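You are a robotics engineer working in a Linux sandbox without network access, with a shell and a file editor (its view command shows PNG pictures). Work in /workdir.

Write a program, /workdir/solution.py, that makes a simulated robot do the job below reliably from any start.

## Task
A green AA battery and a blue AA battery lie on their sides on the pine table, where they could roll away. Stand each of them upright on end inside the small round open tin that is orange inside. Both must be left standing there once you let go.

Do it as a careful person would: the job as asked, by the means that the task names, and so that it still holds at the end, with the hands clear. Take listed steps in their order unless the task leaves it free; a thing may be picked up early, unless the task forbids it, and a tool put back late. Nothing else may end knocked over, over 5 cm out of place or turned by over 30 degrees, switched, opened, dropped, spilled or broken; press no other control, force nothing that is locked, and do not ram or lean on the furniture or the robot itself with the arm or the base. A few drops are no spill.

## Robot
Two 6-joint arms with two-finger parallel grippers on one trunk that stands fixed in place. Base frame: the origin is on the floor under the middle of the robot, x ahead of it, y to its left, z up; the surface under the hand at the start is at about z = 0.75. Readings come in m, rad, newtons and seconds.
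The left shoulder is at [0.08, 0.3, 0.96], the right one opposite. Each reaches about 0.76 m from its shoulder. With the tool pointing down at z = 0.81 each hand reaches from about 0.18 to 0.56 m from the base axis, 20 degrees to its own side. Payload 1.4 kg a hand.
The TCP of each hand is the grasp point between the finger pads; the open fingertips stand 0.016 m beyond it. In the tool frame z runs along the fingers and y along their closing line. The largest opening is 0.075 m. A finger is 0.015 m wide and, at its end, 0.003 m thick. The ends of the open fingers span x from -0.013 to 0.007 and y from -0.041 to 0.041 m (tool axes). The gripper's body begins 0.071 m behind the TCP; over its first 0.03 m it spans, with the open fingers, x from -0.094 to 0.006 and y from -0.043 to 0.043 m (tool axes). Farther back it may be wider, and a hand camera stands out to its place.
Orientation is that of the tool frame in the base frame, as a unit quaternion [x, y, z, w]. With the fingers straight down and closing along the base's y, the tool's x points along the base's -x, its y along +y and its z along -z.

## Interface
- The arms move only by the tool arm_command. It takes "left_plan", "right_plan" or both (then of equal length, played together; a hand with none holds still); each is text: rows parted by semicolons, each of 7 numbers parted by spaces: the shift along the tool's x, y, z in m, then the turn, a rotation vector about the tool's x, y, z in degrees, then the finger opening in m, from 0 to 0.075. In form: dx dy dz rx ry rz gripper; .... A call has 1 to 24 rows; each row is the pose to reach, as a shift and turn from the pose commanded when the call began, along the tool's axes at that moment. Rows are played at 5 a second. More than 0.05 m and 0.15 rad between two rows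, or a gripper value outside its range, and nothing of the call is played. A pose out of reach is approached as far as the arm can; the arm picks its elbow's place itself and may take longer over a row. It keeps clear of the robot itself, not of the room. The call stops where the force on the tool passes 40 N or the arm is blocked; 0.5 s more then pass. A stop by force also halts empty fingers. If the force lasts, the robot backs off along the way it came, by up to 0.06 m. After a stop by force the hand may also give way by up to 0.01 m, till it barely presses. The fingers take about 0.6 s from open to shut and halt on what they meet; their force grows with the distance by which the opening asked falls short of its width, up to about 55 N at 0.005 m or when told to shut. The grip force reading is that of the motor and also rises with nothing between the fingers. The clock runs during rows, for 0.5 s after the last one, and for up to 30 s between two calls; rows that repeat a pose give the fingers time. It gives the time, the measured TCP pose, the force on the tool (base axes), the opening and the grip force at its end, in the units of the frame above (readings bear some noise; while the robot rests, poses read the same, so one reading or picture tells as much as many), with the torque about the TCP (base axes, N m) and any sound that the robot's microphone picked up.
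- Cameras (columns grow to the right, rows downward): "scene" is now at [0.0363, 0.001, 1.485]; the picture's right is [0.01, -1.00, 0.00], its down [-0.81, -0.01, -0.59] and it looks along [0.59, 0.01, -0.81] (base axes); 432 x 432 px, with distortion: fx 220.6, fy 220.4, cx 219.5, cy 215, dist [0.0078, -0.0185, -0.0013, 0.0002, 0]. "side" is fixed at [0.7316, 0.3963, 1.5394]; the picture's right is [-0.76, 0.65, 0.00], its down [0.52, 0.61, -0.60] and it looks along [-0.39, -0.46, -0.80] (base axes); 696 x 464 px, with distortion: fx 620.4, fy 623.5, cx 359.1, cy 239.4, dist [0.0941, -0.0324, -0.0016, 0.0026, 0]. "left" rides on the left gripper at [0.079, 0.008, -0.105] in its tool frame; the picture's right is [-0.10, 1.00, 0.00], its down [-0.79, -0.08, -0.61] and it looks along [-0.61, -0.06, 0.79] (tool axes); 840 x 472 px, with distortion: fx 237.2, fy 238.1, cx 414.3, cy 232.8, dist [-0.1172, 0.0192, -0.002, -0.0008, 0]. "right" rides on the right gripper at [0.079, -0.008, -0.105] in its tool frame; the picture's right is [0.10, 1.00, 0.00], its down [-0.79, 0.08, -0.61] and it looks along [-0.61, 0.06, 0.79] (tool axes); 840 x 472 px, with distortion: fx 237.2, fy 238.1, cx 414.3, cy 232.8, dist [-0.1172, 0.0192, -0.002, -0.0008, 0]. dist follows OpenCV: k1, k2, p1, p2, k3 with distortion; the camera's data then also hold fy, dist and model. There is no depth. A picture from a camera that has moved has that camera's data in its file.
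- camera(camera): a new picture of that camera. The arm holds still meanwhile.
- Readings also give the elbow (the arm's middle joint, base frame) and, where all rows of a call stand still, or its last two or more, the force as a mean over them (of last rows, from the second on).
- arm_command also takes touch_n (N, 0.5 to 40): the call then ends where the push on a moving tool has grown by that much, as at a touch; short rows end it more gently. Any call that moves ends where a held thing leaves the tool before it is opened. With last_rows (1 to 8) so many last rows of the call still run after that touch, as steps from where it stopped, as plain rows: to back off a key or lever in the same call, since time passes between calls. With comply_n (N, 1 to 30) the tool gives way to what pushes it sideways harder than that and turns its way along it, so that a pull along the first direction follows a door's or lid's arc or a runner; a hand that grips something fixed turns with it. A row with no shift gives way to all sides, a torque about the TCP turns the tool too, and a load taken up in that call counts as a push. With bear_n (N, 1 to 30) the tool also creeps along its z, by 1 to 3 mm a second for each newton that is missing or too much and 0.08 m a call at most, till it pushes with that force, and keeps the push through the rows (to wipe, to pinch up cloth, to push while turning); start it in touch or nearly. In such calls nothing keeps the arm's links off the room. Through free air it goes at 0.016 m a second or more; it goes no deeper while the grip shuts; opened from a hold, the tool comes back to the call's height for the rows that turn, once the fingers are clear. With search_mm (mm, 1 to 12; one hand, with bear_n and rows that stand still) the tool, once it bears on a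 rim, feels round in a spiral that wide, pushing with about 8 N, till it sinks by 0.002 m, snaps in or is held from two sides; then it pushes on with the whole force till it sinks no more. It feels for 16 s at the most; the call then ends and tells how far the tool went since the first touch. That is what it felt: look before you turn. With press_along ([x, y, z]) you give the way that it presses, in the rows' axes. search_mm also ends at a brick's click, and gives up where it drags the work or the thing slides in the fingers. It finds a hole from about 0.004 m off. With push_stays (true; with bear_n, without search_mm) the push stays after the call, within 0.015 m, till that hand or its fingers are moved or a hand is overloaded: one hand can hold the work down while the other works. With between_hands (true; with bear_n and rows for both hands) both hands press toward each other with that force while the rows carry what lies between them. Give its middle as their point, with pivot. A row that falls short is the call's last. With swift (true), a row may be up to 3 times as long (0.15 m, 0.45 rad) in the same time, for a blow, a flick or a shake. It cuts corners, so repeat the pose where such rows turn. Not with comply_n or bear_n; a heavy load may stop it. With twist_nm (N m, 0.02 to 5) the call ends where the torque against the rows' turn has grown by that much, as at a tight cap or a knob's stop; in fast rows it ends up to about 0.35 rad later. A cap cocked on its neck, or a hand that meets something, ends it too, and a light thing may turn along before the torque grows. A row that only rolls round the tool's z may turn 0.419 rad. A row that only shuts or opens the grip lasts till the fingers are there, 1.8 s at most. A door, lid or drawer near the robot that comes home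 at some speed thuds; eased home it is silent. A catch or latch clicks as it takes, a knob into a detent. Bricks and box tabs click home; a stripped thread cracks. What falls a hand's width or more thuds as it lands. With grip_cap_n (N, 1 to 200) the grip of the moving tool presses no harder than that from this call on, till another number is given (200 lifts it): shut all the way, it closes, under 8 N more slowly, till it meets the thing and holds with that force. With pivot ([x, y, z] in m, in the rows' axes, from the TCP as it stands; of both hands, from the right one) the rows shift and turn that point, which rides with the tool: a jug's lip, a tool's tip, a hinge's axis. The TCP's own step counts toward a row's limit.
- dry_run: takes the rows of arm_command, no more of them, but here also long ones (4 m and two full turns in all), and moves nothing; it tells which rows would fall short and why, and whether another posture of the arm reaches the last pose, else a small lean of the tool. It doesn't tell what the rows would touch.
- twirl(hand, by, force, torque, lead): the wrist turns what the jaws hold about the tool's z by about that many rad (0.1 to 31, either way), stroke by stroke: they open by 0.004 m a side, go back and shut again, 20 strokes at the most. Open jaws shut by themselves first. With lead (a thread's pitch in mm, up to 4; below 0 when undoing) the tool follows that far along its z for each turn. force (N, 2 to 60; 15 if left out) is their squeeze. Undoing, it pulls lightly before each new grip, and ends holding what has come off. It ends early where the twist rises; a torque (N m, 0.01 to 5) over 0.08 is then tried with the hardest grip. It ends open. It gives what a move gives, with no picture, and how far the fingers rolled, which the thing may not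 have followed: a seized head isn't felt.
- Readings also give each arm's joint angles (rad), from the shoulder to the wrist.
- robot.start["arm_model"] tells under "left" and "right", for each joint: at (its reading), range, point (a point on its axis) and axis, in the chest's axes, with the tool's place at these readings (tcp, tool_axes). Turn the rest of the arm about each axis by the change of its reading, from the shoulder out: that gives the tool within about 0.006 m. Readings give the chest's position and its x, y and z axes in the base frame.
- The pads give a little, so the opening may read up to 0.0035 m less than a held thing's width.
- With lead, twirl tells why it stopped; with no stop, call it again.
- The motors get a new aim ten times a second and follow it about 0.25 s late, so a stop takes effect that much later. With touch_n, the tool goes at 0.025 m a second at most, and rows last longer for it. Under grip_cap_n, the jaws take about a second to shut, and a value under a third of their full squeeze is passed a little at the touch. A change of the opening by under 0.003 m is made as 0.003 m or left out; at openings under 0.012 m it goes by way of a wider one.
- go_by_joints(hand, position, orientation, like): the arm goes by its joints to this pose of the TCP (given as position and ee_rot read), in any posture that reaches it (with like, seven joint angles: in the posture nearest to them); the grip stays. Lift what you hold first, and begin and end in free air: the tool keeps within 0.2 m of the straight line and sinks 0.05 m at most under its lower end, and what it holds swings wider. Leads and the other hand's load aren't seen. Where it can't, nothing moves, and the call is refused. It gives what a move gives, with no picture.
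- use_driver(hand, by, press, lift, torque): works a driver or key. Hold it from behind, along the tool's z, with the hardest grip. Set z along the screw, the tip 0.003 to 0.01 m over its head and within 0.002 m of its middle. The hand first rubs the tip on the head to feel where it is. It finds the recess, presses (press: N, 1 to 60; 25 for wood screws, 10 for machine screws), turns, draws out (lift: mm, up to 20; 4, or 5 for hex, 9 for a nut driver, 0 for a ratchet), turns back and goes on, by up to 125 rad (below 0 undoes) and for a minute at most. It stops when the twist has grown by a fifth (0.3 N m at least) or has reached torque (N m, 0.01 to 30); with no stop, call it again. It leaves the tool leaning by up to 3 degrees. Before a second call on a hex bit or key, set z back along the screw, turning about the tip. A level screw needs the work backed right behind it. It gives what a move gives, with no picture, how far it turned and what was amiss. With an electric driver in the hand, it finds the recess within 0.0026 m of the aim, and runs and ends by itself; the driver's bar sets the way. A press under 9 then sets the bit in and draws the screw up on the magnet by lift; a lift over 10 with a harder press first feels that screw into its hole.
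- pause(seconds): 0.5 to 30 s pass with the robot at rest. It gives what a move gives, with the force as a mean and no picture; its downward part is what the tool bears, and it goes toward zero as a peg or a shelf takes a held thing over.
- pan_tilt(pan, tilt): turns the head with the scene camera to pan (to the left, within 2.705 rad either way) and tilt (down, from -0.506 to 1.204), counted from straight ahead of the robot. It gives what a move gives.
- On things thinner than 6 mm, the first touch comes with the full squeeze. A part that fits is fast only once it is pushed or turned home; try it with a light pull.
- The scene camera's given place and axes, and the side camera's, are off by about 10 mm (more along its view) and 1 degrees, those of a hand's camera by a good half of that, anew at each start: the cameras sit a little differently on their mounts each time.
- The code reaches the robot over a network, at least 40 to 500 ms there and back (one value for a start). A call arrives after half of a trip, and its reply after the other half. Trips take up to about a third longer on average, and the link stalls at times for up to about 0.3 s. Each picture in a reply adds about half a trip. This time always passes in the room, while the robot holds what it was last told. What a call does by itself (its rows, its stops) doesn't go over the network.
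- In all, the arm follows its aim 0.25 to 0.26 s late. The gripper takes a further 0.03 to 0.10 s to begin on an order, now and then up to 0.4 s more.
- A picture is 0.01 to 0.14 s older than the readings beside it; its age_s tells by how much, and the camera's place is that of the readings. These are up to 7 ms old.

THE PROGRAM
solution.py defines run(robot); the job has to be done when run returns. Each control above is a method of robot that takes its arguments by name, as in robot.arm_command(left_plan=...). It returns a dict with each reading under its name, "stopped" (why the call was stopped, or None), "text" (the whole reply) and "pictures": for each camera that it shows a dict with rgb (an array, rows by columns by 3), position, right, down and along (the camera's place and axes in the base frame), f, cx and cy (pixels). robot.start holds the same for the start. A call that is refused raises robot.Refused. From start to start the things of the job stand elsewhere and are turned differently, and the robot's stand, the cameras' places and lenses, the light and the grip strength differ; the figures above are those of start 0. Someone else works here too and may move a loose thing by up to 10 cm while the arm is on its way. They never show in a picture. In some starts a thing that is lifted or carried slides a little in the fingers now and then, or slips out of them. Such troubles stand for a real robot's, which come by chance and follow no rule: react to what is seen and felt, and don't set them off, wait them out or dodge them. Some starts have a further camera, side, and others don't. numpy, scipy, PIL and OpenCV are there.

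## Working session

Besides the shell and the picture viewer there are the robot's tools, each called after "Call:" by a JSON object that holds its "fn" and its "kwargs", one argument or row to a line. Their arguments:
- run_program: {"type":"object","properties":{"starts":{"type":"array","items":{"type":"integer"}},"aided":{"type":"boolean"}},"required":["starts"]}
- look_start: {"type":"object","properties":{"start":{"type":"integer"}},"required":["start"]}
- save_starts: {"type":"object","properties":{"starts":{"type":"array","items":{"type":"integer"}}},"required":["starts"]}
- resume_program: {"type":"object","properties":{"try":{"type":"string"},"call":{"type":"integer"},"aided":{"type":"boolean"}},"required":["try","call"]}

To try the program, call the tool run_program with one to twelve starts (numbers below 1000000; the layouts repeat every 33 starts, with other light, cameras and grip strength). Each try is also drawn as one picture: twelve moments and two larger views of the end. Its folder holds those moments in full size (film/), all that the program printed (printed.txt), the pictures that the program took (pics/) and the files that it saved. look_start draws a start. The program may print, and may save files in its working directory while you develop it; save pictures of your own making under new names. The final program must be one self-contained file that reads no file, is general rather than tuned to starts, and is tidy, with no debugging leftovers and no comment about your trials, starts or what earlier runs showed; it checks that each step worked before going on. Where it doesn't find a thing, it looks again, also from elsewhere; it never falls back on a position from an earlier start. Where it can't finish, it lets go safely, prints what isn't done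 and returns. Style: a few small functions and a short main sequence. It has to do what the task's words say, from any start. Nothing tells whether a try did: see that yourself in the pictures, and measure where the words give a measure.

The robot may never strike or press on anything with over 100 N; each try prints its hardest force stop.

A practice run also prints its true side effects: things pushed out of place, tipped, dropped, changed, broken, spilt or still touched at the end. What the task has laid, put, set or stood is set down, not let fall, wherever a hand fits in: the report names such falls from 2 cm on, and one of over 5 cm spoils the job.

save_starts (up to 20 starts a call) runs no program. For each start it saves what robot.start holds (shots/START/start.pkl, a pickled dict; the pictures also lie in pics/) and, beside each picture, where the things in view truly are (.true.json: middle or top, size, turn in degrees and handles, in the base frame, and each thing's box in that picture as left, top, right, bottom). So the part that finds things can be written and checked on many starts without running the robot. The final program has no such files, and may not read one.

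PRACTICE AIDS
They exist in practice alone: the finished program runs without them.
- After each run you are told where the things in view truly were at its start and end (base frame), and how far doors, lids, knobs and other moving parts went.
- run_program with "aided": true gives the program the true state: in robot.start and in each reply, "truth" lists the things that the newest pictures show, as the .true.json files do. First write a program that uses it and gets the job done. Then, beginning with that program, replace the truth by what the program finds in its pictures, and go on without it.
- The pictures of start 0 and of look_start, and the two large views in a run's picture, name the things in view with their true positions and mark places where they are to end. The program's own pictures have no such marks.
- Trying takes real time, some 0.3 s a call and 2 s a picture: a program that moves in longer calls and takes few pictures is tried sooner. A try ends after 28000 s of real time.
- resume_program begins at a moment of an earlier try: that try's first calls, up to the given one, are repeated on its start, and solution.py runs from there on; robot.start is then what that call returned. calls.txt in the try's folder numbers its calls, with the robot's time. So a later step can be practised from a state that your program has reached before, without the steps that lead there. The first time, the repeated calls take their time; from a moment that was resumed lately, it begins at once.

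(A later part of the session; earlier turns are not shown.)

```bash
cd /workdir; ls; head -c 24000 core.py
```

```text
base.py
col.py
core.py
core_old.py
dev.py
ed.py
h1.py
held.pkl
held_data.py
holds.py
kin.py
lie.pkl
lst.py
m1.py
m2.py
mk.sh
mk_held.py
mk_lie.py
mk_sc.py
mont.py
mt.py
p_vis.py
pic.py
pics
pol.pkl
runs
sc.pkl
sc_data.py
shots
solution.py
start0
t_fing.py
t_fing2.py
t_fit.py
t_head.py
t_held.py
t_hov.py
t_lie.py
t_plan.py
t_pol.py
t_pol2.py
t_pol3.py
t_reach.py
t_rng.py
t_sc.py
t_tin.py
t_tip.py
tr.sh
v
v_lie.py
vis.py
"""Stand a green and a blue AA battery on their flat ends in the small open tin.

A battery is gripped with the hand leaning over its plus end, so that a quarter turn about the closing
line sets it upright with the hand clear of the tin. One that points the wrong way for this is first laid
down anew. The arms' readings are loose, so every fine move is measured with the hand's own camera.
"""
import itertools
from collections import namedtuple

import cv2
import numpy as np
from scipy.ndimage import map_coordinates
from scipy.optimize import least_squares
from scipy.spatial.transform import Rotation

UP = np.array([0.0, 0.0, 1.0])
COLOURS = ("green", "blue")
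TABLE = 0.75
LENGTH, RADIUS, SLEEVE = 0.050, 0.0071, 0.042  # battery; its coloured sleeve begins at the flat end
TIN_RADIUS, TIN_HEIGHT, TIN_FLOOR = 0.037, 0.022, 0.004
LID_RADIUS, LABEL_RADIUS, BIG_HEIGHT = 0.095, 0.0727, 0.079  # the big tin under the small one
LID_TOP = TABLE + BIG_HEIGHT
PINE = np.array([165, 132, 95])  # the table's colour, to which the head's picture is balanced
SLOT = 0.016  # each battery stands this far from the tin's middle
HOVER = 0.04  # the flat end's height over the tin's floor while it is lined up
GRIP_AT = 0.033  # the fingertips' distance from the flat end
OPEN, AJAR = 0.038, 0.030  # openings to take a battery and to leave it

# In tool axes: the point between the fingertips, a shut finger's edges and balls that cover the hand.
TIPS = np.array([0.002, 0.0, 0.016])
FINGER_INSIDE = np.array([[-0.0456, 0.002, -0.030], [-0.009, 0.0, 0.012]])
FINGER_OUTSIDE = np.array([[0.0055, 0.0027, 0.016], [0.0055, 0.0076, -0.0114], [0.0055, 0.0213, -0.044]])
HAND_BALLS = np.array([[x, y, -0.075, 0.008] for x in (0.0, -0.045, -0.088) for y in (-0.05, 0.0, 0.05)]
                      + [[-0.01, y, -0.035, 0.008] for y in (-0.04, 0.04)]
                      + [[0.088, 0.0, -0.117, 0.028], [-0.044, 0.0, -0.16, 0.045], [-0.083, 0.0, -0.22, 0.05]])

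Battery = namedtuple("Battery", "centre axis trust", defaults=[0.3])  # the axis points to the plus end, on trust
Grip = namedtuple("Grip", "arm lean roll way")  # way is 1 with the camera toward the flat end, else -1


class Setback(Exception):
    """A step did not work; the scene has to be looked at anew."""


# ---------------------------------------------------------------- geometry

def unit(v):
    return v / np.linalg.norm(v, axis=-1, keepdims=True)


def turn(vector):
    return Rotation.from_rotvec(vector).as_matrix()


def heading(angle):
    return np.array([np.cos(angle), np.sin(angle), 0.0])


def bearing(v):
    return np.arctan2(v[1], v[0])


def tool_axes(ahead, pitch):
    """Tool pointing down, its camera looking along `ahead`, then pitched forward by `pitch` degrees."""
    side = np.cross(UP, ahead)
    return turn(-np.radians(pitch) * side) @ np.column_stack([-ahead, side, -UP])


def arc(centre, radius, first, last, count):
    return np.array([centre + radius * heading(a) for a in np.linspace(first, last, count)])


def strokes(corners, each=1):
    """Cut a polyline into short strokes: an array of (start, end) pairs."""
    points = np.vstack([np.linspace(a, b, each, endpoint=False) for a, b in zip(corners, corners[1:])]
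                       + [corners[-1]])
    return np.stack([points[:-1], points[1:]], 1)


# ---------------------------------------------------------------- seeing

class View:
    """A picture with its camera's place and lens."""

    def __init__(self, reply, camera):
        picture = reply["pictures"][camera]
        self.rgb = picture["rgb"].astype(np.float32)
        self.eye = np.array(picture["position"])
        self.axes = np.column_stack([picture[k] for k in ("right", "down", "along")])
        self.lens = np.array([[picture["f"], 0, picture["cx"]],
                              [0, picture.get("fy", picture["f"]), picture["cy"]], [0, 0, 1]])
        self.dist = np.array(picture.get("dist", np.zeros(5)), float)

    def pixels(self, points):
        local = (np.reshape(points, (-1, 3)) - self.eye) @ self.axes
        uv = cv2.projectPoints(local, np.zeros(3), np.zeros(3), self.lens, self.dist)[0]
        return uv.reshape(*np.shape(points)[:-1], 2)

    def on_plane(self, uv, point, normal=UP):
        flat = cv2.undistortPointsIter(np.reshape(uv, (-1, 1, 2)).astype(float), self.lens, self.dist,
                                       None, None, (3, 50, 1e-3))[:, 0]
        rays = np.c_[flat, np.ones(len(flat))] @ self.axes.T
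        return self.eye + rays * ((point - self.eye) @ normal / (rays @ normal))[:, None]

    def facing(self, uv, point, axis):
        """Pixels as (along, across) on the plane through a line that faces the camera."""
        across = unit(np.cross(axis, self.eye - point))
        offsets = self.on_plane(uv, point, np.cross(across, axis)) - point
        return offsets @ axis, offsets @ across

    def colours(self, points):
        uv = self.pixels(points)
        return np.stack([sample(self.rgb[..., k], uv) for k in range(3)], -1)


def sample(image, uv):
    return map_coordinates(image, [uv[..., 1], uv[..., 0]], order=1, mode="nearest")


def shares(rgb):
    """Red, green and blue as shares of the brightness, damped in the dark."""
    return np.moveaxis(rgb / (rgb.sum(-1, keepdims=True) + 30), -1, 0)


def largest(mask):
    count, labels, stats, _ = cv2.connectedComponentsWithStats(mask.astype(np.uint8))
    return labels == 1 + stats[1:, cv2.CC_STAT_AREA].argmax() if count > 1 else mask


def patches(view, colour):
    """The pixels of each patch that has a battery's colour."""
    r, g, b = shares(cv2.GaussianBlur(view.rgb, (0, 0), 0.6))
    tint = np.minimum(g - r, g + r - 2 * b) if colour == "green" else np.minimum(b - r, 2 * (b - g))
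    mask = cv2.morphologyEx((tint > 0.045).astype(np.uint8), cv2.MORPH_CLOSE, np.ones((7, 7), np.uint8))
    for contour in cv2.findContours(mask, cv2.RETR_EXTERNAL, cv2.CHAIN_APPROX_SIMPLE)[0]:
        if len(contour) > 2:
            inside = cv2.fillConvexPoly(np.zeros_like(mask), cv2.convexHull(contour), 1) > 0
            if inside.sum() >= 8 and tint[inside].mean() > 0.045:
                yield np.argwhere(inside)[:, ::-1]


def band_contrast(view, end, outward):
    """How much whiter it is just beyond this end of a sleeve than at either side of that place."""
    side = unit(np.cross(outward, view.eye - end))

    def whiteness(first, last):
        rgb = view.colours(np.array([end + a * outward + b * side for a in np.linspace(0.002, 0.006, 5)
                                     for b in np.linspace(first, last, 7)]))
        return np.median(1.25 * np.log(rgb.min(1) + 5) - np.log(rgb.max(1) + 5))

    return whiteness(-0.005, 0.005) - min(whiteness(0.010, 0.013), whiteness(-0.010, -0.013))


def find_battery(view, colour, height, plausible, earlier=None):
    """The battery that lies level at this height and at a plausible place; None if there is none."""
    found = []
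    for uv in patches(view, colour):
        points = view.on_plane(uv, height * UP)
        middle = points.mean(0)
        axis = np.linalg.svd(points - middle, full_matrices=False)[2][0]
        length, width = np.sqrt(12) * np.std(view.facing(uv, middle, axis), axis=1)
        if plausible(middle) and 0.026 < length < 0.075 and width < 0.022:
            found.append((length * width, middle, axis, length))
    if not found:
        return None
    _, middle, axis, length = max(found, key=lambda f: f[0])
    vote = sum(way * band_contrast(view, middle + way * length / 2 * axis, way * axis) for way in (1, -1))
    log("white", vote, length)
    if earlier:
        vote += earlier.trust * earlier.axis @ axis
    axis = axis if vote > 0 else -axis
    return Battery(middle + (LENGTH - SLEEVE) / 2 * axis, axis, abs(vote))


def fit_outline(view, shade, outline, spread, reach, guesses):
    """Fit outline(x), strokes with `shade` higher on their left, to the picture's edges.

    x is expected within `spread` of zero, and the outline within `reach` pixels of that for one of the guesses.
    Returns x and, for each stroke, whether it lies on an edge."""
    def project(x):
        uv = view.pixels(outline(x))
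        return uv.mean(1), unit(uv[:, 1] - uv[:, 0]) @ [[0, -1], [1, 0]]

    def rise(at, normal, blur, width):
        image = cv2.GaussianBlur(shade, (0, 0), blur)
        return np.clip(sample(image, at + width * normal) - sample(image, at - width * normal), -0.5, 0.5)

    def solve(x, goal, normal, weight):
        def residuals(x):
            return np.r_[weight * ((project(x)[0] - goal) * normal).sum(1), x / spread]
        return least_squares(residuals, x, x_scale=spread, loss="soft_l1", max_nfev=15).x

    def best_shift(x):
        at, normal = project(x)
        shifts = np.array(list(itertools.product(range(-reach, reach + 1, 3), repeat=2)))
        scores = rise(at + shifts[:, None], normal, 2, 4).sum(1)
        return scores.max(), x, at + shifts[scores.argmax()], normal

    x = solve(*max(map(best_shift, guesses), key=lambda found: found[0])[1:], 0.4)
    for span, blur in ((9, 2), (9, 2), (6, 1.5), (4, 1), (2.5, 0.7), (2.5, 0.7)):
        at, normal = project(x)
        offsets = np.linspace(-span, span, 41)[:, None]
        steps = rise(at + offsets[..., None] * normal, normal, blur, blur)
        peak = np.maximum(steps - 0.8 * steps.max(0), 0) + 1e-9
        offset = (peak * offsets).sum(0) / peak.sum(0)
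        found = (steps.max(0) > 0.08) & (np.abs(offset) < 0.8 * span)
        x = solve(x, at + offset[:, None] * normal, normal, found * 2.5 / span)
    return x, found & (np.abs(offset) < 1.2)


def fit_tin(view, tin, lid):
    """The middle of the tin's floor and the true upward direction, as this view has them; None if unsure."""
    towards, half = bearing(view.eye - tin), np.arccos(TIN_RADIUS / np.linalg.norm((view.eye - tin)[:2]))
    foot = arc(0 * UP, TIN_RADIUS, towards + half, towards - half, 21)
    rim = arc(TIN_HEIGHT * UP, TIN_RADIUS, towards - half, towards + half - 2 * np.pi, 25)
    small = np.vstack([strokes(foot), strokes([foot[-1], rim[0]], 6), strokes(rim), strokes([rim[-1], foot[0]], 6)])
    label = strokes(arc(lid - tin, LABEL_RADIUS, 0, 2 * np.pi, 101))

    def outline(x):
        return tin + x[:3] + np.vstack([small, label + [x[5], x[6], 0]]) @ turn([x[3], x[4], 0]).T

    pale = view.rgb[..., 2] / (view.rgb[..., 0] + 15)
    guesses = [np.r_[far * heading(towards) + high * UP, 0, 0, 0, 0]
               for far in (-0.022, 0, 0.022) for high in (-0.024, -0.012, 0, 0.012, 0.024)]
    x, good = fit_outline(view, pale, outline, np.array([0.02, 0.02, 0.02, 0.07, 0.07, 0.006, 0.006]), 60, guesses)
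    log("tin", np.round(x, 4), good[:len(small)].mean(), good[len(small):].mean(), draw=(view, outline(x), good))
    if good[:len(small)].mean() < 0.35 or good[len(small):].mean() < 0.35:
        return None
    up = turn([x[3], x[4], 0]) @ UP
    return tin + x[:3] + TIN_FLOOR * up, up


class Scene:
    """The table, the wall behind it, the two tins and the batteries, from the head's camera."""

    def __init__(self, robot):
        robot.pan_tilt(pan=0.0, tilt=1.0)
        self.view = View(robot.camera(camera="scene"), "scene")
        step = 0.005
        x, y = np.mgrid[0.15:1.1:step, -0.75:0.75:step]
        grid = np.stack([x, y, 0 * x], -1)
        self.lid, self.tin = self.find_tins(grid + LID_TOP * UP, step)
        self.view.rgb *= PINE / np.median(self.view.colours(arc(self.lid, 0.17, 0, 6.2, 90) - BIG_HEIGHT * UP), 0)
        r, g, b = shares(self.view.colours(grid + TABLE * UP))
        wood = (np.abs(r - g - 0.085) < 0.045) & (np.abs(g - b - 0.095) < 0.045) & (r + g + b > 0.8)
        wood = largest(cv2.morphologyEx(wood.astype(np.uint8), cv2.MORPH_OPEN, np.ones((5, 5), np.uint8)))
        self.top = cv2.convexHull(grid[wood][:, :2].astype(np.float32))
        corners = cv2.boxPoints(cv2.minAreaRect(self.top))
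        depth = unit(np.r_[min(np.diff(corners[:3], axis=0), key=np.linalg.norm), 0])
        self.back = depth * np.sign(depth @ self.lid)
        self.wall = (corners @ self.back[:2]).max()
        room = step * cv2.distanceTransform(np.pad(wood, 1).astype(np.uint8), cv2.DIST_L2, 5)[1:-1, 1:-1]
        self.spots = grid[::6, ::6][room[::6, ::6] > 0.055] + (TABLE + RADIUS) * UP
        log("scene", self.lid, self.tin, self.back, self.wall, len(self.spots), image=wood)

    def find_tins(self, grid, step):
        """The middles of the big tin's red lid and of the small tin's foot on it."""
        r, g, b = shares(self.view.colours(grid))
        red = (g < 0.4 * r) & (b > 0.6 * g) & (r > 0.4)
        reach = int(LID_RADIUS / step) + 2
        away = step * np.hypot(*np.mgrid[-reach:reach + 1, -reach:reach + 1])
        band = (away > LABEL_RADIUS) & (away < LID_RADIUS)
        label = (away > 0.75 * LABEL_RADIUS) & (away < 0.9 * LABEL_RADIUS)
        match = cv2.filter2D(red.astype(np.float32), -1, band / band.sum() - label / label.sum())
        lid = grid.reshape(-1, 3)[match.argmax()]
        r, g, b = shares(self.view.colours(grid + TIN_HEIGHT / 2 * UP))
        disc = away < TIN_RADIUS
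        orange = cv2.filter2D((b < 0.5 * r).astype(np.float32), -1, disc / disc.sum())
        orange *= np.linalg.norm(grid - lid, axis=-1) < LID_RADIUS - TIN_RADIUS
        if match.max() < 0.3 or orange.max() < 0.6:
            raise Setback("the tin is not in view")
        return lid, grid[orange > orange.max() - 0.06].mean(0)

    def on_table(self, point):
        return cv2.pointPolygonTest(self.top, tuple(point[:2]), False) > 0

    def clearance(self, points):
        """How far each point is from the tins, the wall and the robot's own platform."""
        def tower(middle, radius, top):
            return np.maximum(np.linalg.norm((points - middle)[:, :2], axis=1) - radius, points[:, 2] - top)
        return np.min([tower(self.lid, LID_RADIUS, LID_TOP), tower(self.tin, TIN_RADIUS, LID_TOP + 0.056),
                       self.wall - points @ self.back, np.maximum(points[:, 0] - 0.17, points[:, 2] - 0.9)], 0)

    def hand_clearance(self, position, axes, room=0.0):
        """How far the hand is from the table, and from other things beyond the `room` left round them."""
        points = position + HAND_BALLS[:, :3] @ axes.T
        return (np.minimum(self.clearance(points) - room, points[:, 2] - TABLE - 0.004) - HAND_BALLS[:, 3]).min()


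# ---------------------------------------------------------------- arms

class Arm:
    """One arm: its kinematics, its latest reading and the pose last commanded."""

    def __init__(self, robot, name):
        self.robot, self.name = robot, name
        model, chest = robot.start["arm_model"][name], np.array(robot.start["chest position"])
        self.rest, self.range = np.array(model["at"]), np.array(model["range"])
        self.links = list(zip(np.array(model["point"]) + chest, np.array(model["axis"])))
        self.tool = np.array(model["tcp"]) + chest, np.array(model["tool_axes"]).T
        self.base = self.links[0][0] * [1, 1, 0]
        self.mount, self.mount_support = np.zeros(3), 0.55
        self.take(robot.start)
        self.aim, self.opening = (self.position, self.axes), self.width
        self.calibrate(View(robot.start, name))

    def take(self, reply):
        self.position = np.array(reply[self.name + "_position"])
        self.axes = Rotation.from_quat(reply[self.name + "_ee_rot"]).as_matrix()
        self.joints, self.width = np.array(reply[self.name + "_joint angles"]), reply[self.name + "_width"]
        if reply["stopped"]:
            self.aim = self.position, self.axes
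            raise Setback(reply["stopped"])

    def forward(self, joints):
        """The tool's position and axes, and their Jacobian."""
        spin, shift, frames = np.eye(3), np.zeros(3), []
        for (point, axis), angle in zip(self.links, joints - self.rest):
            frames.append((spin @ point + shift, spin @ axis))
            step = cv2.Rodrigues(axis * angle)[0]
            spin, shift = spin @ step, shift + spin @ (point - step @ point)
        position, (points, axes) = spin @ self.tool[0] + shift, np.swapaxes(frames, 0, 1)
        return position, spin @ self.tool[1], np.hstack([np.cross(axes, position - points), axes]).T

    def solve(self, position, axes, margin=0.1, loose=False):
        """Joint angles for a pose, off the limits and with a bent elbow; `loose` lets the axes give way."""
        low, high = self.range.T + np.outer([margin, -margin], np.ptp(self.range, axis=1) > 0)
        low[3] = 0.55 + 2 * margin
        weight = np.repeat([1, 0.03 if loose else 0.2], 3)
        joints = self.rest
        for _ in range(30):
            at, spin, jacobian = self.forward(joints)
            error = weight * np.r_[position - at, Rotation.from_matrix(axes @ spin.T).as_rotvec()]
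            if np.linalg.norm(error) < 3e-4:
                return joints
            push = jacobian.T @ (weight * error)
            jacobian = weight[:, None] * jacobian * ~((joints <= low) & (push < 0) | (joints >= high) & (push > 0))
            step = jacobian.T @ np.linalg.solve(jacobian @ jacobian.T + 1e-4 * np.eye(6), error)
            joints = np.clip(joints + step / max(1, 2 * np.abs(step).max()), low, high)
        return joints if loose else None

    def go(self, goal):
        """Go by the joints, in pieces short enough to keep to the straight line between the angles."""
        pieces = int(np.abs(goal - self.joints).max() / 1.2) + 1
        for joints in np.linspace(self.joints, goal, pieces + 1)[1:]:
            position, axes, _ = self.forward(joints)
            reply = self.robot.go_by_joints(hand=self.name, position=position.tolist(), like=joints.tolist(),
                                            orientation=Rotation.from_matrix(axes).as_quat().tolist())
            self.aim = position, axes
            self.take(reply)

    def move(self, position, axes, opening=None, stride=0.02, wait=0):
        """Command a straight move."""
        self.opening = self.opening if opening is None else opening
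        shift = (position - self.aim[0]) @ self.aim[1]
        twist = Rotation.from_matrix(self.aim[1].T @ axes).as_rotvec(degrees=True)
        count = min(int(max(np.linalg.norm(shift) / stride, np.linalg.norm(twist) / 5)) + 1, 24 - wait)
        parts = np.minimum(np.arange(1, count + wait + 1) / count, 1)
        rows = [" ".join(f"{v:.5f}" for v in (*part * shift, *part * twist, self.opening)) for part in parts]
        reply = self.robot.arm_command(**{self.name + "_plan": ";".join(rows)})
        self.aim = position, axes
        self.take(reply)

    def shift(self, by, **how):
        self.move(self.aim[0] + by, self.aim[1], **how)

    def trim(self, position, axes, **how):
        """Move so that the reading comes to this pose, allowing for how the soft joints trail."""
        self.move(self.aim[0] + position - self.position, axes @ self.axes.T @ self.aim[1], **how)

    def set_fingers(self, opening, wait=0):
        self.move(*self.aim, opening=opening, wait=wait)

    def sink(self, lowest):
        """Go down in small steps to this height, or till the hand rests on something."""
        heights = [np.inf, self.position[2]]
        while heights[-1] > lowest + 0.001:
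            self.shift(-min(0.004, heights[-1] - lowest + 0.001) * UP)
            heights.append(self.position[2])
            if heights[-3] - heights[-1] < 0.0025:
                return self.shift(0.004 * UP)

    def back_off(self):
        """Rise clear of the table and the tins."""
        if self.position[2] < 0.93:
            self.move(self.position + 0.055 * UP, self.aim[1], stride=0.012)

    def tips(self):
        return self.position + self.axes @ TIPS

    def holds(self):
        return self.opening == 0 and 0.008 < self.width < 0.018

    def calibrate(self, view):
        """Tell from the open fingers' edges how the camera sits on its mount; keep the best fit."""
        finger = np.vstack([strokes(FINGER_INSIDE, 14), strokes(FINGER_OUTSIDE, 9)]) + [0, self.width / 2, 0]
        both = np.vstack([finger, (finger * [1, -1, 1])[:, ::-1]])
        x, good = fit_outline(view, np.log(view.rgb[..., 0] + 15),
                              lambda x: self.position + (both + x) @ self.axes.T, np.full(3, 0.005), 21, [np.zeros(3)])
        log("mount", x, good.mean(), draw=(view, self.position + (both + x) @ self.axes.T, good))
        if good.mean() > self.mount_support:
            self.mount, self.mount_support = -x, good.mean()

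    def look(self):
        view = View(self.robot.camera(camera=self.name), self.name)
        if self.mount_support < 0.85 and self.opening >= OPEN:
            self.calibrate(view)
        view.eye = view.eye + self.axes @ self.mount
        return view

    def raised(self, joints, height):
        position, axes, _ = self.forward(joints)
        return self.solve(np.r_[position[:2], height], axes, loose=True) if position[2] < height - 0.01 else joints

    def travel(self, scene, goal):
        """Go to the joint angles `goal` by the lowest way that is clear."""
        def clearance(joints):
            position, axes, _ = self.forward(joints)
            load = min(scene.clearance(position[None])[0], position[2] - TABLE + 0.015) - 0.035
            return min(scene.hand_clearance(position, axes), load)

        enough = min(0.025, clearance(self.joints) - 0.004, clearance(goal) - 0.004)
        for height in (0.0, 0.84, 0.88, 0.92, 0.96, 1.0):
            stops = [self.joints, self.raised(self.joints, height), self.raised(goal, height), goal]
            if all(clearance(q) > enough for a, b in zip(stops, stops[1:]) for q in np.linspace(a, b, 16)):
                break
        log("travel", self.name, height, enough)
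        for before, stop in zip(stops, stops[1:]):
            if np.abs(stop - before).max() > 0.01:
                self.go(stop)

    def park(self, scene=None):
        """Fold the arm away to its own side, out of the head's view and of the other arm's way."""
        outward = heading(np.sign(self.base[1]) * np.radians(70))
        goal = self.solve(self.base + 0.22 * outward + 0.99 * UP, tool_axes(outward, 0), loose=True)
        if scene:
            self.travel(scene, goal)
        elif np.abs(goal - self.joints).max() > 0.15:
            self.go(self.raised(self.joints, 0.99))
            self.go(goal)


# ---------------------------------------------------------------- planning

def grip_pose(battery, grip):
    """The tool's pose with the fingertips on the table at either side of the battery."""
    axes = turn(np.radians(grip.roll) * battery.axis) @ tool_axes(grip.way * battery.axis, -grip.lean)
    along = GRIP_AT - LENGTH / 2 if grip.way > 0 and grip.lean >= 20 else 0.0
    under = -np.cross(axes[:, 1], grip.way * battery.axis)
    return battery.centre + along * battery.axis - RADIUS * under - axes @ TIPS, axes


def can_grip(scene, battery, grip, margin=0.1, room=0.012):
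    position, axes = grip_pose(battery, grip)
    return (scene.hand_clearance(position, axes, room) > 0
            and all(grip.arm.solve(position + lift * UP, axes, margin) is not None for lift in (0.04, 0.0)))


def standing_axes(scene, grip, slot):
    """The tool's axes that hold the battery upright over its slot; None if the arm can't reach it."""
    for swing in (0, 15, -15, 30, -30):
        ahead = heading(bearing(slot - grip.arm.base) + np.radians(swing))
        axes = tool_axes(ahead, 90 - grip.lean)
        position = slot + (TIN_FLOOR + GRIP_AT) * UP + RADIUS * ahead - axes @ TIPS
        if (scene.clearance((position + axes @ HAND_BALLS[-3, :3])[None])[0] > HAND_BALLS[-3, 3] + 0.008
                and all(grip.arm.solve(position + lift * UP, axes) is not None for lift in (0.0, 0.04))):
            return axes
    return None


def upending_grip(scene, arms, battery, slot, **reserve):
    """A grip from which the battery can be stood in the tin, or None."""
    for (lean, roll), arm in iter
```

```bash
cd /workdir; tail -c +24001 core.py; echo ------; cat dev.py; echo -----; cat mk.sh
```

```text
tools.product(((25, 0), (20, 0), (25, 8), (25, -8)), arms):
        grip = Grip(arm, lean, roll, 1)
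        if can_grip(scene, battery, grip, **reserve) and standing_axes(scene, grip, slot) is not None:
            return grip
    return None


def plan(scene, arms, battery, slot):
    """How to grip the battery, and how to lay it anew first (None where that is not needed)."""
    arms = sorted(arms, key=lambda arm: np.linalg.norm(battery.centre - arm.base))
    grip = upending_grip(scene, arms, battery, slot)
    if grip:
        return grip, None
    places = []
    for arm, spot, angle in itertools.product(arms, scene.spots, (-105, -85, -60, -30, 0, 30, 60, 85, 105)):
        if 0.24 < np.linalg.norm((spot - arm.base)[:2]) < 0.32 + 0.002 * abs(angle):
            places.append((arm, Battery(spot, heading(bearing(spot - arm.base) + np.radians(angle)))))
    places.sort(key=lambda p: np.linalg.norm(p[1].centre - battery.centre) - 0.02 * p[1].axis @ battery.axis)
    slants = sorted(itertools.product((15, 0, -15, -28, -38), (0, 10, -10, 20, -20)),
                    key=lambda s: 15 - s[0] + 3 * abs(s[1]))
    for (lean, roll), arm, way in itertools.product(slants, arms, (1, -1)):
        grip = Grip(arm, lean, roll, way)
        if can_grip(scene, battery, grip):
            for next_arm, place in places[:300]:
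                if (can_grip(scene, place, grip._replace(roll=0), room=0.03)
                        and upending_grip(scene, [next_arm], place, slot, margin=0.18, room=0.03)):
                    return grip, place
    raise Setback("the battery is out of reach")


# ---------------------------------------------------------------- steps

def pick(scene, colour, battery, grip):
    """Grip the battery. Returns None once it is held, or how it lies if the grip does not suit that."""
    arm, planned = grip.arm, battery
    position, axes = grip_pose(battery, grip)
    aside = unit((battery.centre - scene.lid) * [1, 1, 0])
    arm.set_fingers(OPEN)
    arm.travel(scene, arm.solve(position + 0.045 * UP + 0.015 * aside, axes, loose=True))
    for lift in (0.025, 0.014, 0.0, 0.0):
        height = TABLE + RADIUS if lift else arm.tips()[2] + RADIUS
        battery = find_battery(arm.look(), colour, height,
                               lambda at: np.linalg.norm(at - planned.centre) < 0.05, battery)
        log("seen", battery)
        if battery is None:
            raise Setback(f"the {colour} battery is not where it was")
        position, axes = grip_pose(battery, grip)
        if battery.axis @ planned.axis < 0.9 or lift and arm.solve(position, axes, margin=0.04) is None:
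            arm.shift(0.04 * UP)
            return battery._replace(centre=np.r_[battery.centre[:2], TABLE + RADIUS])
        if lift:
            arm.trim(position + lift * UP, axes)
        elif np.linalg.norm((position - arm.position)[:2]) > 0.004:
            arm.trim(np.r_[position[:2], arm.position[2]], axes)
        else:
            break
        if lift == 0.014:
            arm.sink(position[2] - 0.02)
    arm.set_fingers(0.0)
    if not arm.holds():
        raise Setback(f"the fingers missed the {colour} battery")
    arm.move(arm.position + 0.045 * UP, arm.aim[1])
    if not arm.holds():
        raise Setback(f"the {colour} battery slipped out")
    return None


def lay(scene, grip, place):
    """Put the held battery down on the table."""
    arm = grip.arm
    position, axes = grip_pose(place, grip._replace(roll=0))
    arm.travel(scene, arm.solve(position + 0.045 * UP, axes, loose=True))
    arm.move(position + 0.025 * UP, axes)
    arm.trim(position + 0.014 * UP, axes)
    arm.sink(position[2] - 0.02)
    arm.set_fingers(0.02, wait=2)
    arm.set_fingers(OPEN)
    arm.move(arm.position + 0.045 * UP, arm.aim[1])


def held_foot(arm, view, colour, axis):
    """The middle of the held battery's flat end, in tool axes."""
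    middle = TIPS + RADIUS * np.cross([0, 1, 0], axis)
    for uv in sorted(patches(view, colour), key=len, reverse=True):
        along, across = view.facing(uv, arm.position + arm.axes @ middle, arm.axes @ axis)
        if len(uv) > 150 and np.abs(across).max() < 0.02 and -0.055 < along.min() < -0.008:
            log("held", along.min(), along.max(), across.mean(), np.sqrt(12) * across.std())
            return middle + (np.percentile(along, 1) - 0.0005) * axis
    raise Setback(f"the {colour} battery is not seen in the fingers")


def line_up(scene, arm, colour, axis, slot):
    """Bring the held battery upright over its slot, by sight.

    Returns the tool's position that will set it on the tin's floor, and where the tin is."""
    tin = scene.tin
    for _ in range(7):
        view = arm.look()
        foot, fit = held_foot(arm, view, colour, axis), fit_tin(view, tin, tin + scene.lid - scene.tin)
        if fit is None:
            arm.shift(0.012 * UP)
            continue
        floor, up = fit
        tin = floor - TIN_FLOOR * up
        tilt = np.cross(arm.axes @ axis, up)
        axes = turn(tilt) @ arm.axes
        position = floor + turn(np.cross(UP, up)) @ (slot - scene.tin) - axes @ foot
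        height, off = (arm.position - position) @ up, np.linalg.norm(np.cross(arm.position - position, up))
        log("over", np.degrees(tilt), height, position + height * up - arm.position)
        if off < 0.005 and np.linalg.norm(tilt) < np.radians(2.5) and height < HOVER + 0.012:
            arm.trim(position + 0.012 * up, axes, stride=0.006)
            return position, tin
        arm.trim(position + HOVER * up, axes)
    raise Setback("the battery could not be lined up with the tin")


def stand(scene, colour, grip, slot):
    """Carry the held battery to its slot in the tin, set it down upright and draw back."""
    arm = grip.arm
    axes = standing_axes(scene, grip, slot)
    ahead = unit(axes[:, 2] * [1, 1, 0])
    arm.travel(scene, arm.solve(slot + 0.115 * UP - 0.06 * ahead, axes, loose=True))
    position, tin = line_up(scene, arm, colour, axes.T @ UP, slot)
    arm.sink(position[2] - 0.0035)
    log("down", position - arm.position, look=arm)
    if arm.position[2] > position[2] + 0.008:
        raise Setback("the battery did not come down on the tin's floor")
    arm.set_fingers(0.02, wait=2)
    arm.set_fingers(AJAR)
    arm.move(arm.position + 0.05 * UP - 0.06 * ahead, arm.aim[1], stride=0.012)
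    return upright(scene, arm, tin)


def upright(scene, arm, tin):
    """The colours of the batteries that the hand's camera sees standing in the tin."""
    view = arm.look()
    fit = fit_tin(view, tin, tin + scene.lid - scene.tin)
    floor, up = fit or (tin + TIN_FLOOR * UP, UP)
    seen = set()
    for colour in COLOURS:
        for uv in patches(view, colour):
            along, across = view.facing(uv, floor, up)
            log("upright", colour, len(uv), along.min(), along.max(), across.min(), across.max())
            if (len(uv) > 60 and abs(along.max() - SLEEVE) < 0.006
                    and np.abs(across).max() < 1.2 * TIN_RADIUS and np.ptp(across) < 0.019):
                seen.add(colour)
    return seen


def transfer(scene, arms, colour, slot):
    """Bring one battery from the table into the tin. Returns the colours then seen standing."""
    battery = find_battery(scene.view, colour, TABLE + RADIUS, scene.on_table)
    log("battery", colour, battery)
    if battery is None:
        raise Setback(f"the {colour} battery is not in view")
    for _ in range(5):
        grip, place = plan(scene, arms, battery, slot)
        log("plan", grip.arm.name, grip[1:], place)
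        for arm in arms:
            if arm is not grip.arm:
                arm.park()
        elsewhere = pick(scene, colour, battery, grip)
        if elsewhere:
            battery = elsewhere
        elif place:
            lay(scene, grip, place)
            battery = place
        else:
            try:
                return stand(scene, colour, grip, slot)
            finally:
                if grip.arm.holds():
                    grip.arm.back_off()
                    lay(scene, grip, battery)
    raise Setback(f"the {colour} battery does not stay put")


def run(robot):
    arms = [Arm(robot, "left"), Arm(robot, "right")]
    standing = set()
    for _ in range(7):
        colour = next((c for c in COLOURS if c not in standing), None)
        if colour is None:
            break
        try:
            for arm in arms:
                arm.park()
            scene = Scene(robot)
            far = unit(scene.tin * [1, 1, 0])
            standing = transfer(scene, arms, colour, scene.tin + (-SLOT if standing else SLOT) * far)
        except (Setback, robot.Refused) as why:
            print("Setback:", why)
            for arm in arms:
                arm.back_off()
    for arm in arms:
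        arm.park()
    print("standing:", sorted(standing))
------


# ======== development wrapper
import pickle, time
np.set_printoptions(precision=4, suppress=True, linewidth=200)
_N = [0]; _PICS = []
_F = open("trace.txt", "w"); _print = print
def _tr(*a): _print(*a, file=_F); _F.flush()
def print(*a): _tr("PRINT", *a); _print(*a)
def log(tag, *a, draw=None, image=None, look=None):
    _tr(tag, *[np.round(x, 4) if isinstance(x, float) else x for x in a])
    if look is not None: look.look()
    if draw is not None:
        view, S, good = draw; uv = view.pixels(S).mean(1)
        x0, y0 = np.maximum(uv.min(0) - 25, 0).astype(int); x1, y1 = (uv.max(0) + 25).astype(int)
        crop = view.rgb[y0:y1, x0:x1, ::-1]
        if crop.size:
            im = cv2.resize((255 * (crop / 255) ** .7).astype(np.uint8), None, fx=2, fy=2, interpolation=cv2.INTER_CUBIC)
            for p, g in zip(uv, good): cv2.circle(im, tuple(((p - [x0, y0] + .5) * 2).astype(int).tolist()), 1, (255, 255, 0) if g else (255, 0, 255), -1)
            cv2.imwrite(f"d{_N[0]:03d}_{tag}.png", im)
    if image is not None: cv2.imwrite(f"d{_N[0]:03d}_{tag}.png", (image * 255).astype(np.uint8)[::-1, ::-1])
class _Proxy:
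    def __init__(s, robot): s._r = robot; s.start = robot.start; s.Refused = robot.Refused
    def __getattr__(s, name):
        def call(**kw):
            _N[0] += 1; r = getattr(s._r, name)(**kw)
            if name == "camera":
                T = [t for t in r.get("truth", [])]
                _PICS.append((_N[0], kw["camera"], r["pictures"][kw["camera"]], T, dict(_STATE)))
                _tr(f"  #{_N[0]} pic {kw['camera']}", *[f"[{t['centre']} y{t['yaw']} t{t['tilt']}]" for t in T if "batt" in t["name"]])
            return r
        return call
_STATE = {}
_take = Arm.take
def _take2(s, reply):
    try: _take(s, reply)
    finally:
        _STATE[s.name] = (s.position, s.axes, s.width, s.mount)
        if hasattr(s, "aim"):
            _tr(f"  #{_N[0]} {s.name[0]} t{reply['t']} {s.position} lag {np.round((s.position - s.aim[0]) * 1e3, 1)} {np.round(Rotation.from_matrix(s.axes @ s.aim[1].T).as_rotvec(degrees=True), 1)} F{reply[s.name + '_wrist_force']} w{s.width}", reply["stopped"] or "",
                  *[l for l in reply["text"].split("\n") if "sound" in l or "short" in l or "heard" in l or "reach" in l])
Arm.take = _take2
_run = run
def run(robot):
    try: _run(_Proxy(robot))
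    finally: pickle.dump(_PICS, open("log.pkl", "wb"))
-----
cat core.py dev.py > solution.py
```

```bash
cd /workdir; cat m2.py; echo ------; cat t_head.py; echo -----; cat t_lie.py; echo ----; cat t_held.py
```

```text
import os
P=lambda k,d: float(os.environ.get(k,d))
def _pixels(self, points):
    local = (points - self.eye) @ self.axes
    x, y = local[..., 0] / local[..., 2], local[..., 1] / local[..., 2]
    (k1, k2, p1, p2, k3), rr = self.dist, x * x + y * y
    scale = 1 + rr * (k1 + rr * (k2 + rr * k3)) + 2 * (p1 * y + p2 * x)
    return np.stack([x * scale + p2 * rr, y * scale + p1 * rr], -1) * self.lens.diagonal()[:2] + self.lens[:2, 2]
View.pixels=_pixels
SLEEVE=P('SL',.0415)
Battery = namedtuple("Battery", "centre axis trust score", defaults=[0.0, 0.0])

def shades(view, colour):
    r, g, b = np.moveaxis(np.log(cv2.GaussianBlur(view.rgb, (0, 0), P('BL',.7)) + P('C',5)), -1, 0)
    k=P('K',.4)
    tint = 2*np.minimum(g - (1-k)*r-k*b, 3*g + r - 4 * b) if colour == "green" else np.minimum(b - r, 2 * (b - g))+P('BO',.3)
    if P('CL',0): tint=cv2.morphologyEx(tint,cv2.MORPH_CLOSE,np.ones((int(P('CL',0)),)*2))
    return np.clip(tint, P('LO',-.4), P('HI',0.7)), P('WB',1.2) * np.minimum(r,b) - np.maximum(r,g)

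def match(view, tint, white, centre, axis, margin):
    foot = centre - LENGTH / 2 * axis
    side = unit(np.cross(axis, view.eye - foot))
    frame = np.stack([axis, side, np.cross(side, axis)], 1)
    def mean(image, along, across):
        spots = np.array([(a, b, np.sqrt(max(RADIUS ** 2 - b ** 2, 0))) for a in along for b in across])
        return sample(image, view.pixels(foot[:, None] + spots @ frame)).mean(1)
    wide, long, band = np.linspace(-1, 1, int(P('NW',9))) * (RADIUS - margin), np.linspace(0.003, SLEEVE - 0.003, 7), (P('B0',0.0435), P('B1',0.0465))
    flank=[mean(tint, long, [k*(RADIUS - margin)]) - mean(tint, long, [k*(RADIUS + margin)]) for k in (1,-1)]
    s= mean(tint, (margin, SLEEVE - margin), wide) - mean(tint, (-margin, SLEEVE + margin), wide) + P('SW',1)*(np.min(flank,0) if P('MIN',1) else np.mean(flank,0))
    if P('IN',0): s=s+P('IN',0)*mean(tint,long,wide[1::3])
    return s+P('LAM',.7)*np.clip(mean(white, band, wide) - (1-P('WS',.4))*mean(white, band, [-0.011,.011])-P('WS',.4)*mean(white,long[-2:],wide),-P('WC',.7),P('WC',.7))

def fit_battery(view, shades, guess, shifts, turns):
    moves=np.zeros((len(shifts)+len(turns),6)); 
    moves=np.array([np.r_[s,0,0,0] for s in shifts]+[np.r_[np.cross(t,guess.centre-at),t] for t,at in turns])
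    random, x = np.random.default_rng(0), np.zeros((1,len(moves)))
    least = min(P('PX',1.5) * np.linalg.norm(guess.centre - view.eye) / view.lens[0, 0],.004)
    for fine in P('F',0.6) ** np.arange(P('R',9)):
        x = x[random.integers(len(x), size=4000 if fine==1 else 600)]
        x = x + random.normal(size=x.shape) * (1 if fine==1 else P('ST',.5)*fine)
        move = x @ moves
        centre, axis = guess.centre + move[:, :3], turn(move[:, 3:]) @ guess.axis
        scores = match(view, *shades, centre, axis, max(0.004 * fine, least))
        best = np.argsort(scores - P('PR',.02) * (x * x).sum(1))[-30:]
        x = x[best]
    return Battery(centre[best[-1]], axis[best[-1]], guess.trust, scores[best[-1]])

def find_lying(view, colour, guess, spin=.15):
    sh=shades(view,colour)
    shifts=np.array([[.015,0,0],[0,.015,0],[0,0,P('ZS',.005)]])
    other=Battery(guess.centre-(LENGTH-SLEEVE)*guess.axis,-guess.axis)
    one,other=[fit_battery(view,sh,g,shifts,[(spin*UP,g.centre)]) for g in (guess,other)]
    vote=one.score-other.score+guess.trust
    return (one if vote>0 else other)._replace(trust=abs(vote))

def fit_held(v,pos,ax,axis,col):
    n=np.cross([0,1,0],axis); mid=TIPS-P('N0',0)*n; piv=pos+ax@(mid+.008*axis); A=ax@axis
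    tint,white=shades(v,col)
    a0=turn(-P('P0',.15)*ax[:,1])@A
    guess=Battery(piv-.016*a0,a0)
    B=fit_battery(v,(tint,0*white),guess,[.006*A,.001*ax[:,1],P('DS',.0015)*ax@n],[(P('PS',.4)*ax[:,1],piv),(.015*ax@n,piv)])
    a=B.axis@ax; foot=(B.centre-.025*B.axis-pos)@ax
    x=np.array([(foot-mid)@axis+GRIP_AT,foot[1],(foot+.041*a-mid)@n,np.arctan2(np.cross(axis,a)[1],axis@a)])
    side=unit(np.cross(B.axis,v.eye-B.centre)); fr=np.cross(side,B.axis); an=np.linspace(-1.5,1.5,9)[:,None]
    S=np.vstack([B.centre+(k-.025)*B.axis+RADIUS*(np.cos(an)*fr+np.sin(an)*side) for k in (0,SLEEVE)])
    return x,np.full(18,B.score),(foot,a),np.stack([S,S],1)
------
exec(open('core.py').read())
import sys,pickle,time
from multiprocessing import Pool
np.set_printoptions(precision=1,suppress=True,linewidth=200)
def log(*a,**k): pass
exec(open('m2.py').read())
class Fake:
    def __init__(s,p): s.p=p
    def camera(s,camera): return {'pictures':{camera:s.p}}
    def pan_tilt(s,**k): pass
def find(self,view,colour):
    sh=shades(view,colour); glow=cv2.GaussianBlur(sh[0],(0,0),1.5)
    peaks=np.argwhere((glow==cv2.dilate(glow,np.ones((15,15))))&(glow>.2))
    spots=[]
    for uv in sorted(peaks,key=lambda p:-glow[tuple(p)]):
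        for floor in (LID_TOP,TABLE):
            spot=view.on_plane(uv[::-1],(floor+RADIUS)*UP)[0]
            if self.on_table(spot) and (floor==TABLE or np.linalg.norm((spot-self.lid)[:2])<LID_RADIUS): spots.append((spot,view.on_plane(uv[::-1],(floor+LENGTH/2)*UP)[0])); break
    L,S=[],[]
    for a,b in spots[:3]:
        level=np.array([[.008,0,0],[0,.008,0]])
        one=fit_battery(view,sh,Battery(a,heading(0.)),level,[(2*UP,a)])
        L.append(find_lying(view,colour,one))
        S.append(fit_battery(view,sh,Battery(b,UP),level,[]))
    return [sorted(F,key=lambda f:-f.score) for F in (L,S)]
D=pickle.load(open('sc.pkl','rb'))
def one(i):
    run,n,p,T=D[i]; sc=Scene(Fake(p)); B=[t for t in T if 'batt' in t['name']]; out=[]
    for c in COLOURS:
        L,S=find(sc,sc.view,c)
        if not L: out.append((run,n,c,None)); continue
        t=min(B,key=lambda t:np.linalg.norm(t['centre']-L[0].centre)); a=heading(np.radians(t['yaw']))
        out.append((run,n,c,t['centre'][2],np.linalg.norm((t['centre']-L[0].centre)[:2])*1e3,np.degrees(np.arccos(np.clip(a@L[0].axis,-1,1))),L[0].trust,L[0].score,S[0].score,L[1].score if len(L)>1 else 0))
    return out
cv2.setNumThreads(1)
with Pool() as p: R=sum(p.map(one,range(len(D))),[])
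lying=np.array([r[4:] for r in R if r[3] and r[3]<.76])
for r in R:
    if r[3] is None: print(r)
    elif r[3]>.76 or r[4]>35 or r[5]>15 or r[7]-r[8]<.15 or r[7]-r[9]<.4: print(*r[:4],'d%.0f a%.0f trust %.2f lie %.2f stand %.2f 2nd %.2f'%r[4:])
np.set_printoptions(precision=2); print(len(lying)); print(np.percentile(lying,[0,10,50,90,100],axis=0))
-----
exec(open('core.py').read())
import sys,pickle,time
from multiprocessing import Pool
from vis import tile
np.set_printoptions(precision=1,suppress=True,linewidth=200)
def log(*a,**k): pass
exec(open('m2.py').read())
D=pickle.load(open('lie.pkl','rb'))
def one(i):
    run,n,cam,p,st,g,col,b=D[i]
    pos,ax,w,m=st; v=View({'pictures':{cam:p}},cam); v.eye=v.eye+ax@m
    c=np.array(b['centre']); a=heading(np.radians(b['yaw']))
    tip=(pos+ax@TIPS)[2]; h=tip+RADIUS if tip<.762 else TABLE+RADIUS
    rn=np.random.default_rng(i); c0=c+np.r_[rn.normal(size=2)*.010,0]; c0[2]=h
    B=find_lying(v,col,Battery(c0,turn(UP*rn.normal()*.08)@a*rn.choice([-1,1]))); s=B.score; e=(B.centre-c)*1e3
    return [e@a,e@np.cross(UP,a),np.degrees(np.arctan2(np.cross(a,B.axis)[2],a@B.axis)),B.trust,s]
t=time.time(); cv2.setNumThreads(1)
with Pool() as p: R=np.array(p.map(one,range(len(D))))
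lean=np.array([d[5][0] for d in D]); sg=np.where(np.abs(R[:,2])<90,1,-1)*R[:,3]
for nm,m in (('<-20',lean<-20),('-15',lean==-15),('>=0',lean>=0)):
    r=R[m]; print(nm,'flips',(sg[m]<0).sum(),np.percentile(sg[m],[0,5,20,50]).round(2).tolist(),'along',r[:,0].std().round(1),end=' | ')
print()
if len(sys.argv)>1:
  for d,r in zip(D,R):
    if not abs(r[2])<15 or r[4]<.3: print(d[0],d[1],d[5],d[6],r[:3],r[3:].round(2).tolist())

----
exec(open('core.py').read())
import sys,pickle
from vis import tile
np.set_printoptions(precision=1,suppress=True,linewidth=200)
def log(*a,**k): pass
exec(open(sys.argv[1]).read())
ims=[];rows={};E=[]
for run,n,cam,p,st,g,col,tin,f,B,roll in pickle.load(open('held.pkl','rb')):
    pos,ax,w,m=st; v=View({'pictures':{cam:p}},cam); v.eye=v.eye+ax@m
    axis=tool_axes(np.array([1.,0,0]),90-g[0]).T@UP
    x,good,(foot,a),S=fit_held(v,pos,ax,axis,col)
    Rm=turn(np.cross(f[1],UP)); est=Rm@(pos+ax@(foot+.025*a)-f[0]); tru=B['centre']-tin-[0,0,.004]
    ah=unit(Rm@ax[:,2]*[1,1,0]); e=(tru-est)*1e3; e=np.array([e@ah,e@np.cross(UP,ah),e[2]])
    pe=np.degrees(np.arcsin(-Rm@ax@a@ah))-(B['tilt']-90) if roll<12 else np.nan
    k=(run,col)
    if k not in rows:
        im=cv2.resize((255*np.clip(v.rgb[130:275,385:450]/np.percentile(v.rgb[130:275,385:450],97),0,1)**.7).astype(np.uint8)[...,::-1].copy(),None,fx=3,fy=3,interpolation=cv2.INTER_CUBIC)
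        for q,gd in zip(v.pixels(S).mean(1),good): cv2.circle(im,tuple(((q-[385,130]+.5)*3).astype(int).tolist()),1,(0,255,255) if gd else (255,0,255),-1)
        cv2.putText(im,f'{run[9:]} {np.degrees(x[3]):.0f}',(5,18),0,.55,(0,0,255),1); ims.append(im)
    rows.setdefault(k,[]).append(np.r_[x[:3]*1e3,np.degrees(x[3]),good.mean(),e,pe]); E.append(np.r_[e,pe])
if len(sys.argv)>2:
  for k,r in rows.items():
    r=np.array(r); print(k[0][4:],k[1][0],'pitch',r[:,3],'perr',r[:,8],'x',r[0,[0,1,2,4]],'err',r[0,5:8])
print('mean',np.nanmean(E,0),'std',np.nanstd(E,0),'max',np.nanmax(np.abs(E),0))
tile(ims,8,'v/a.png')
```

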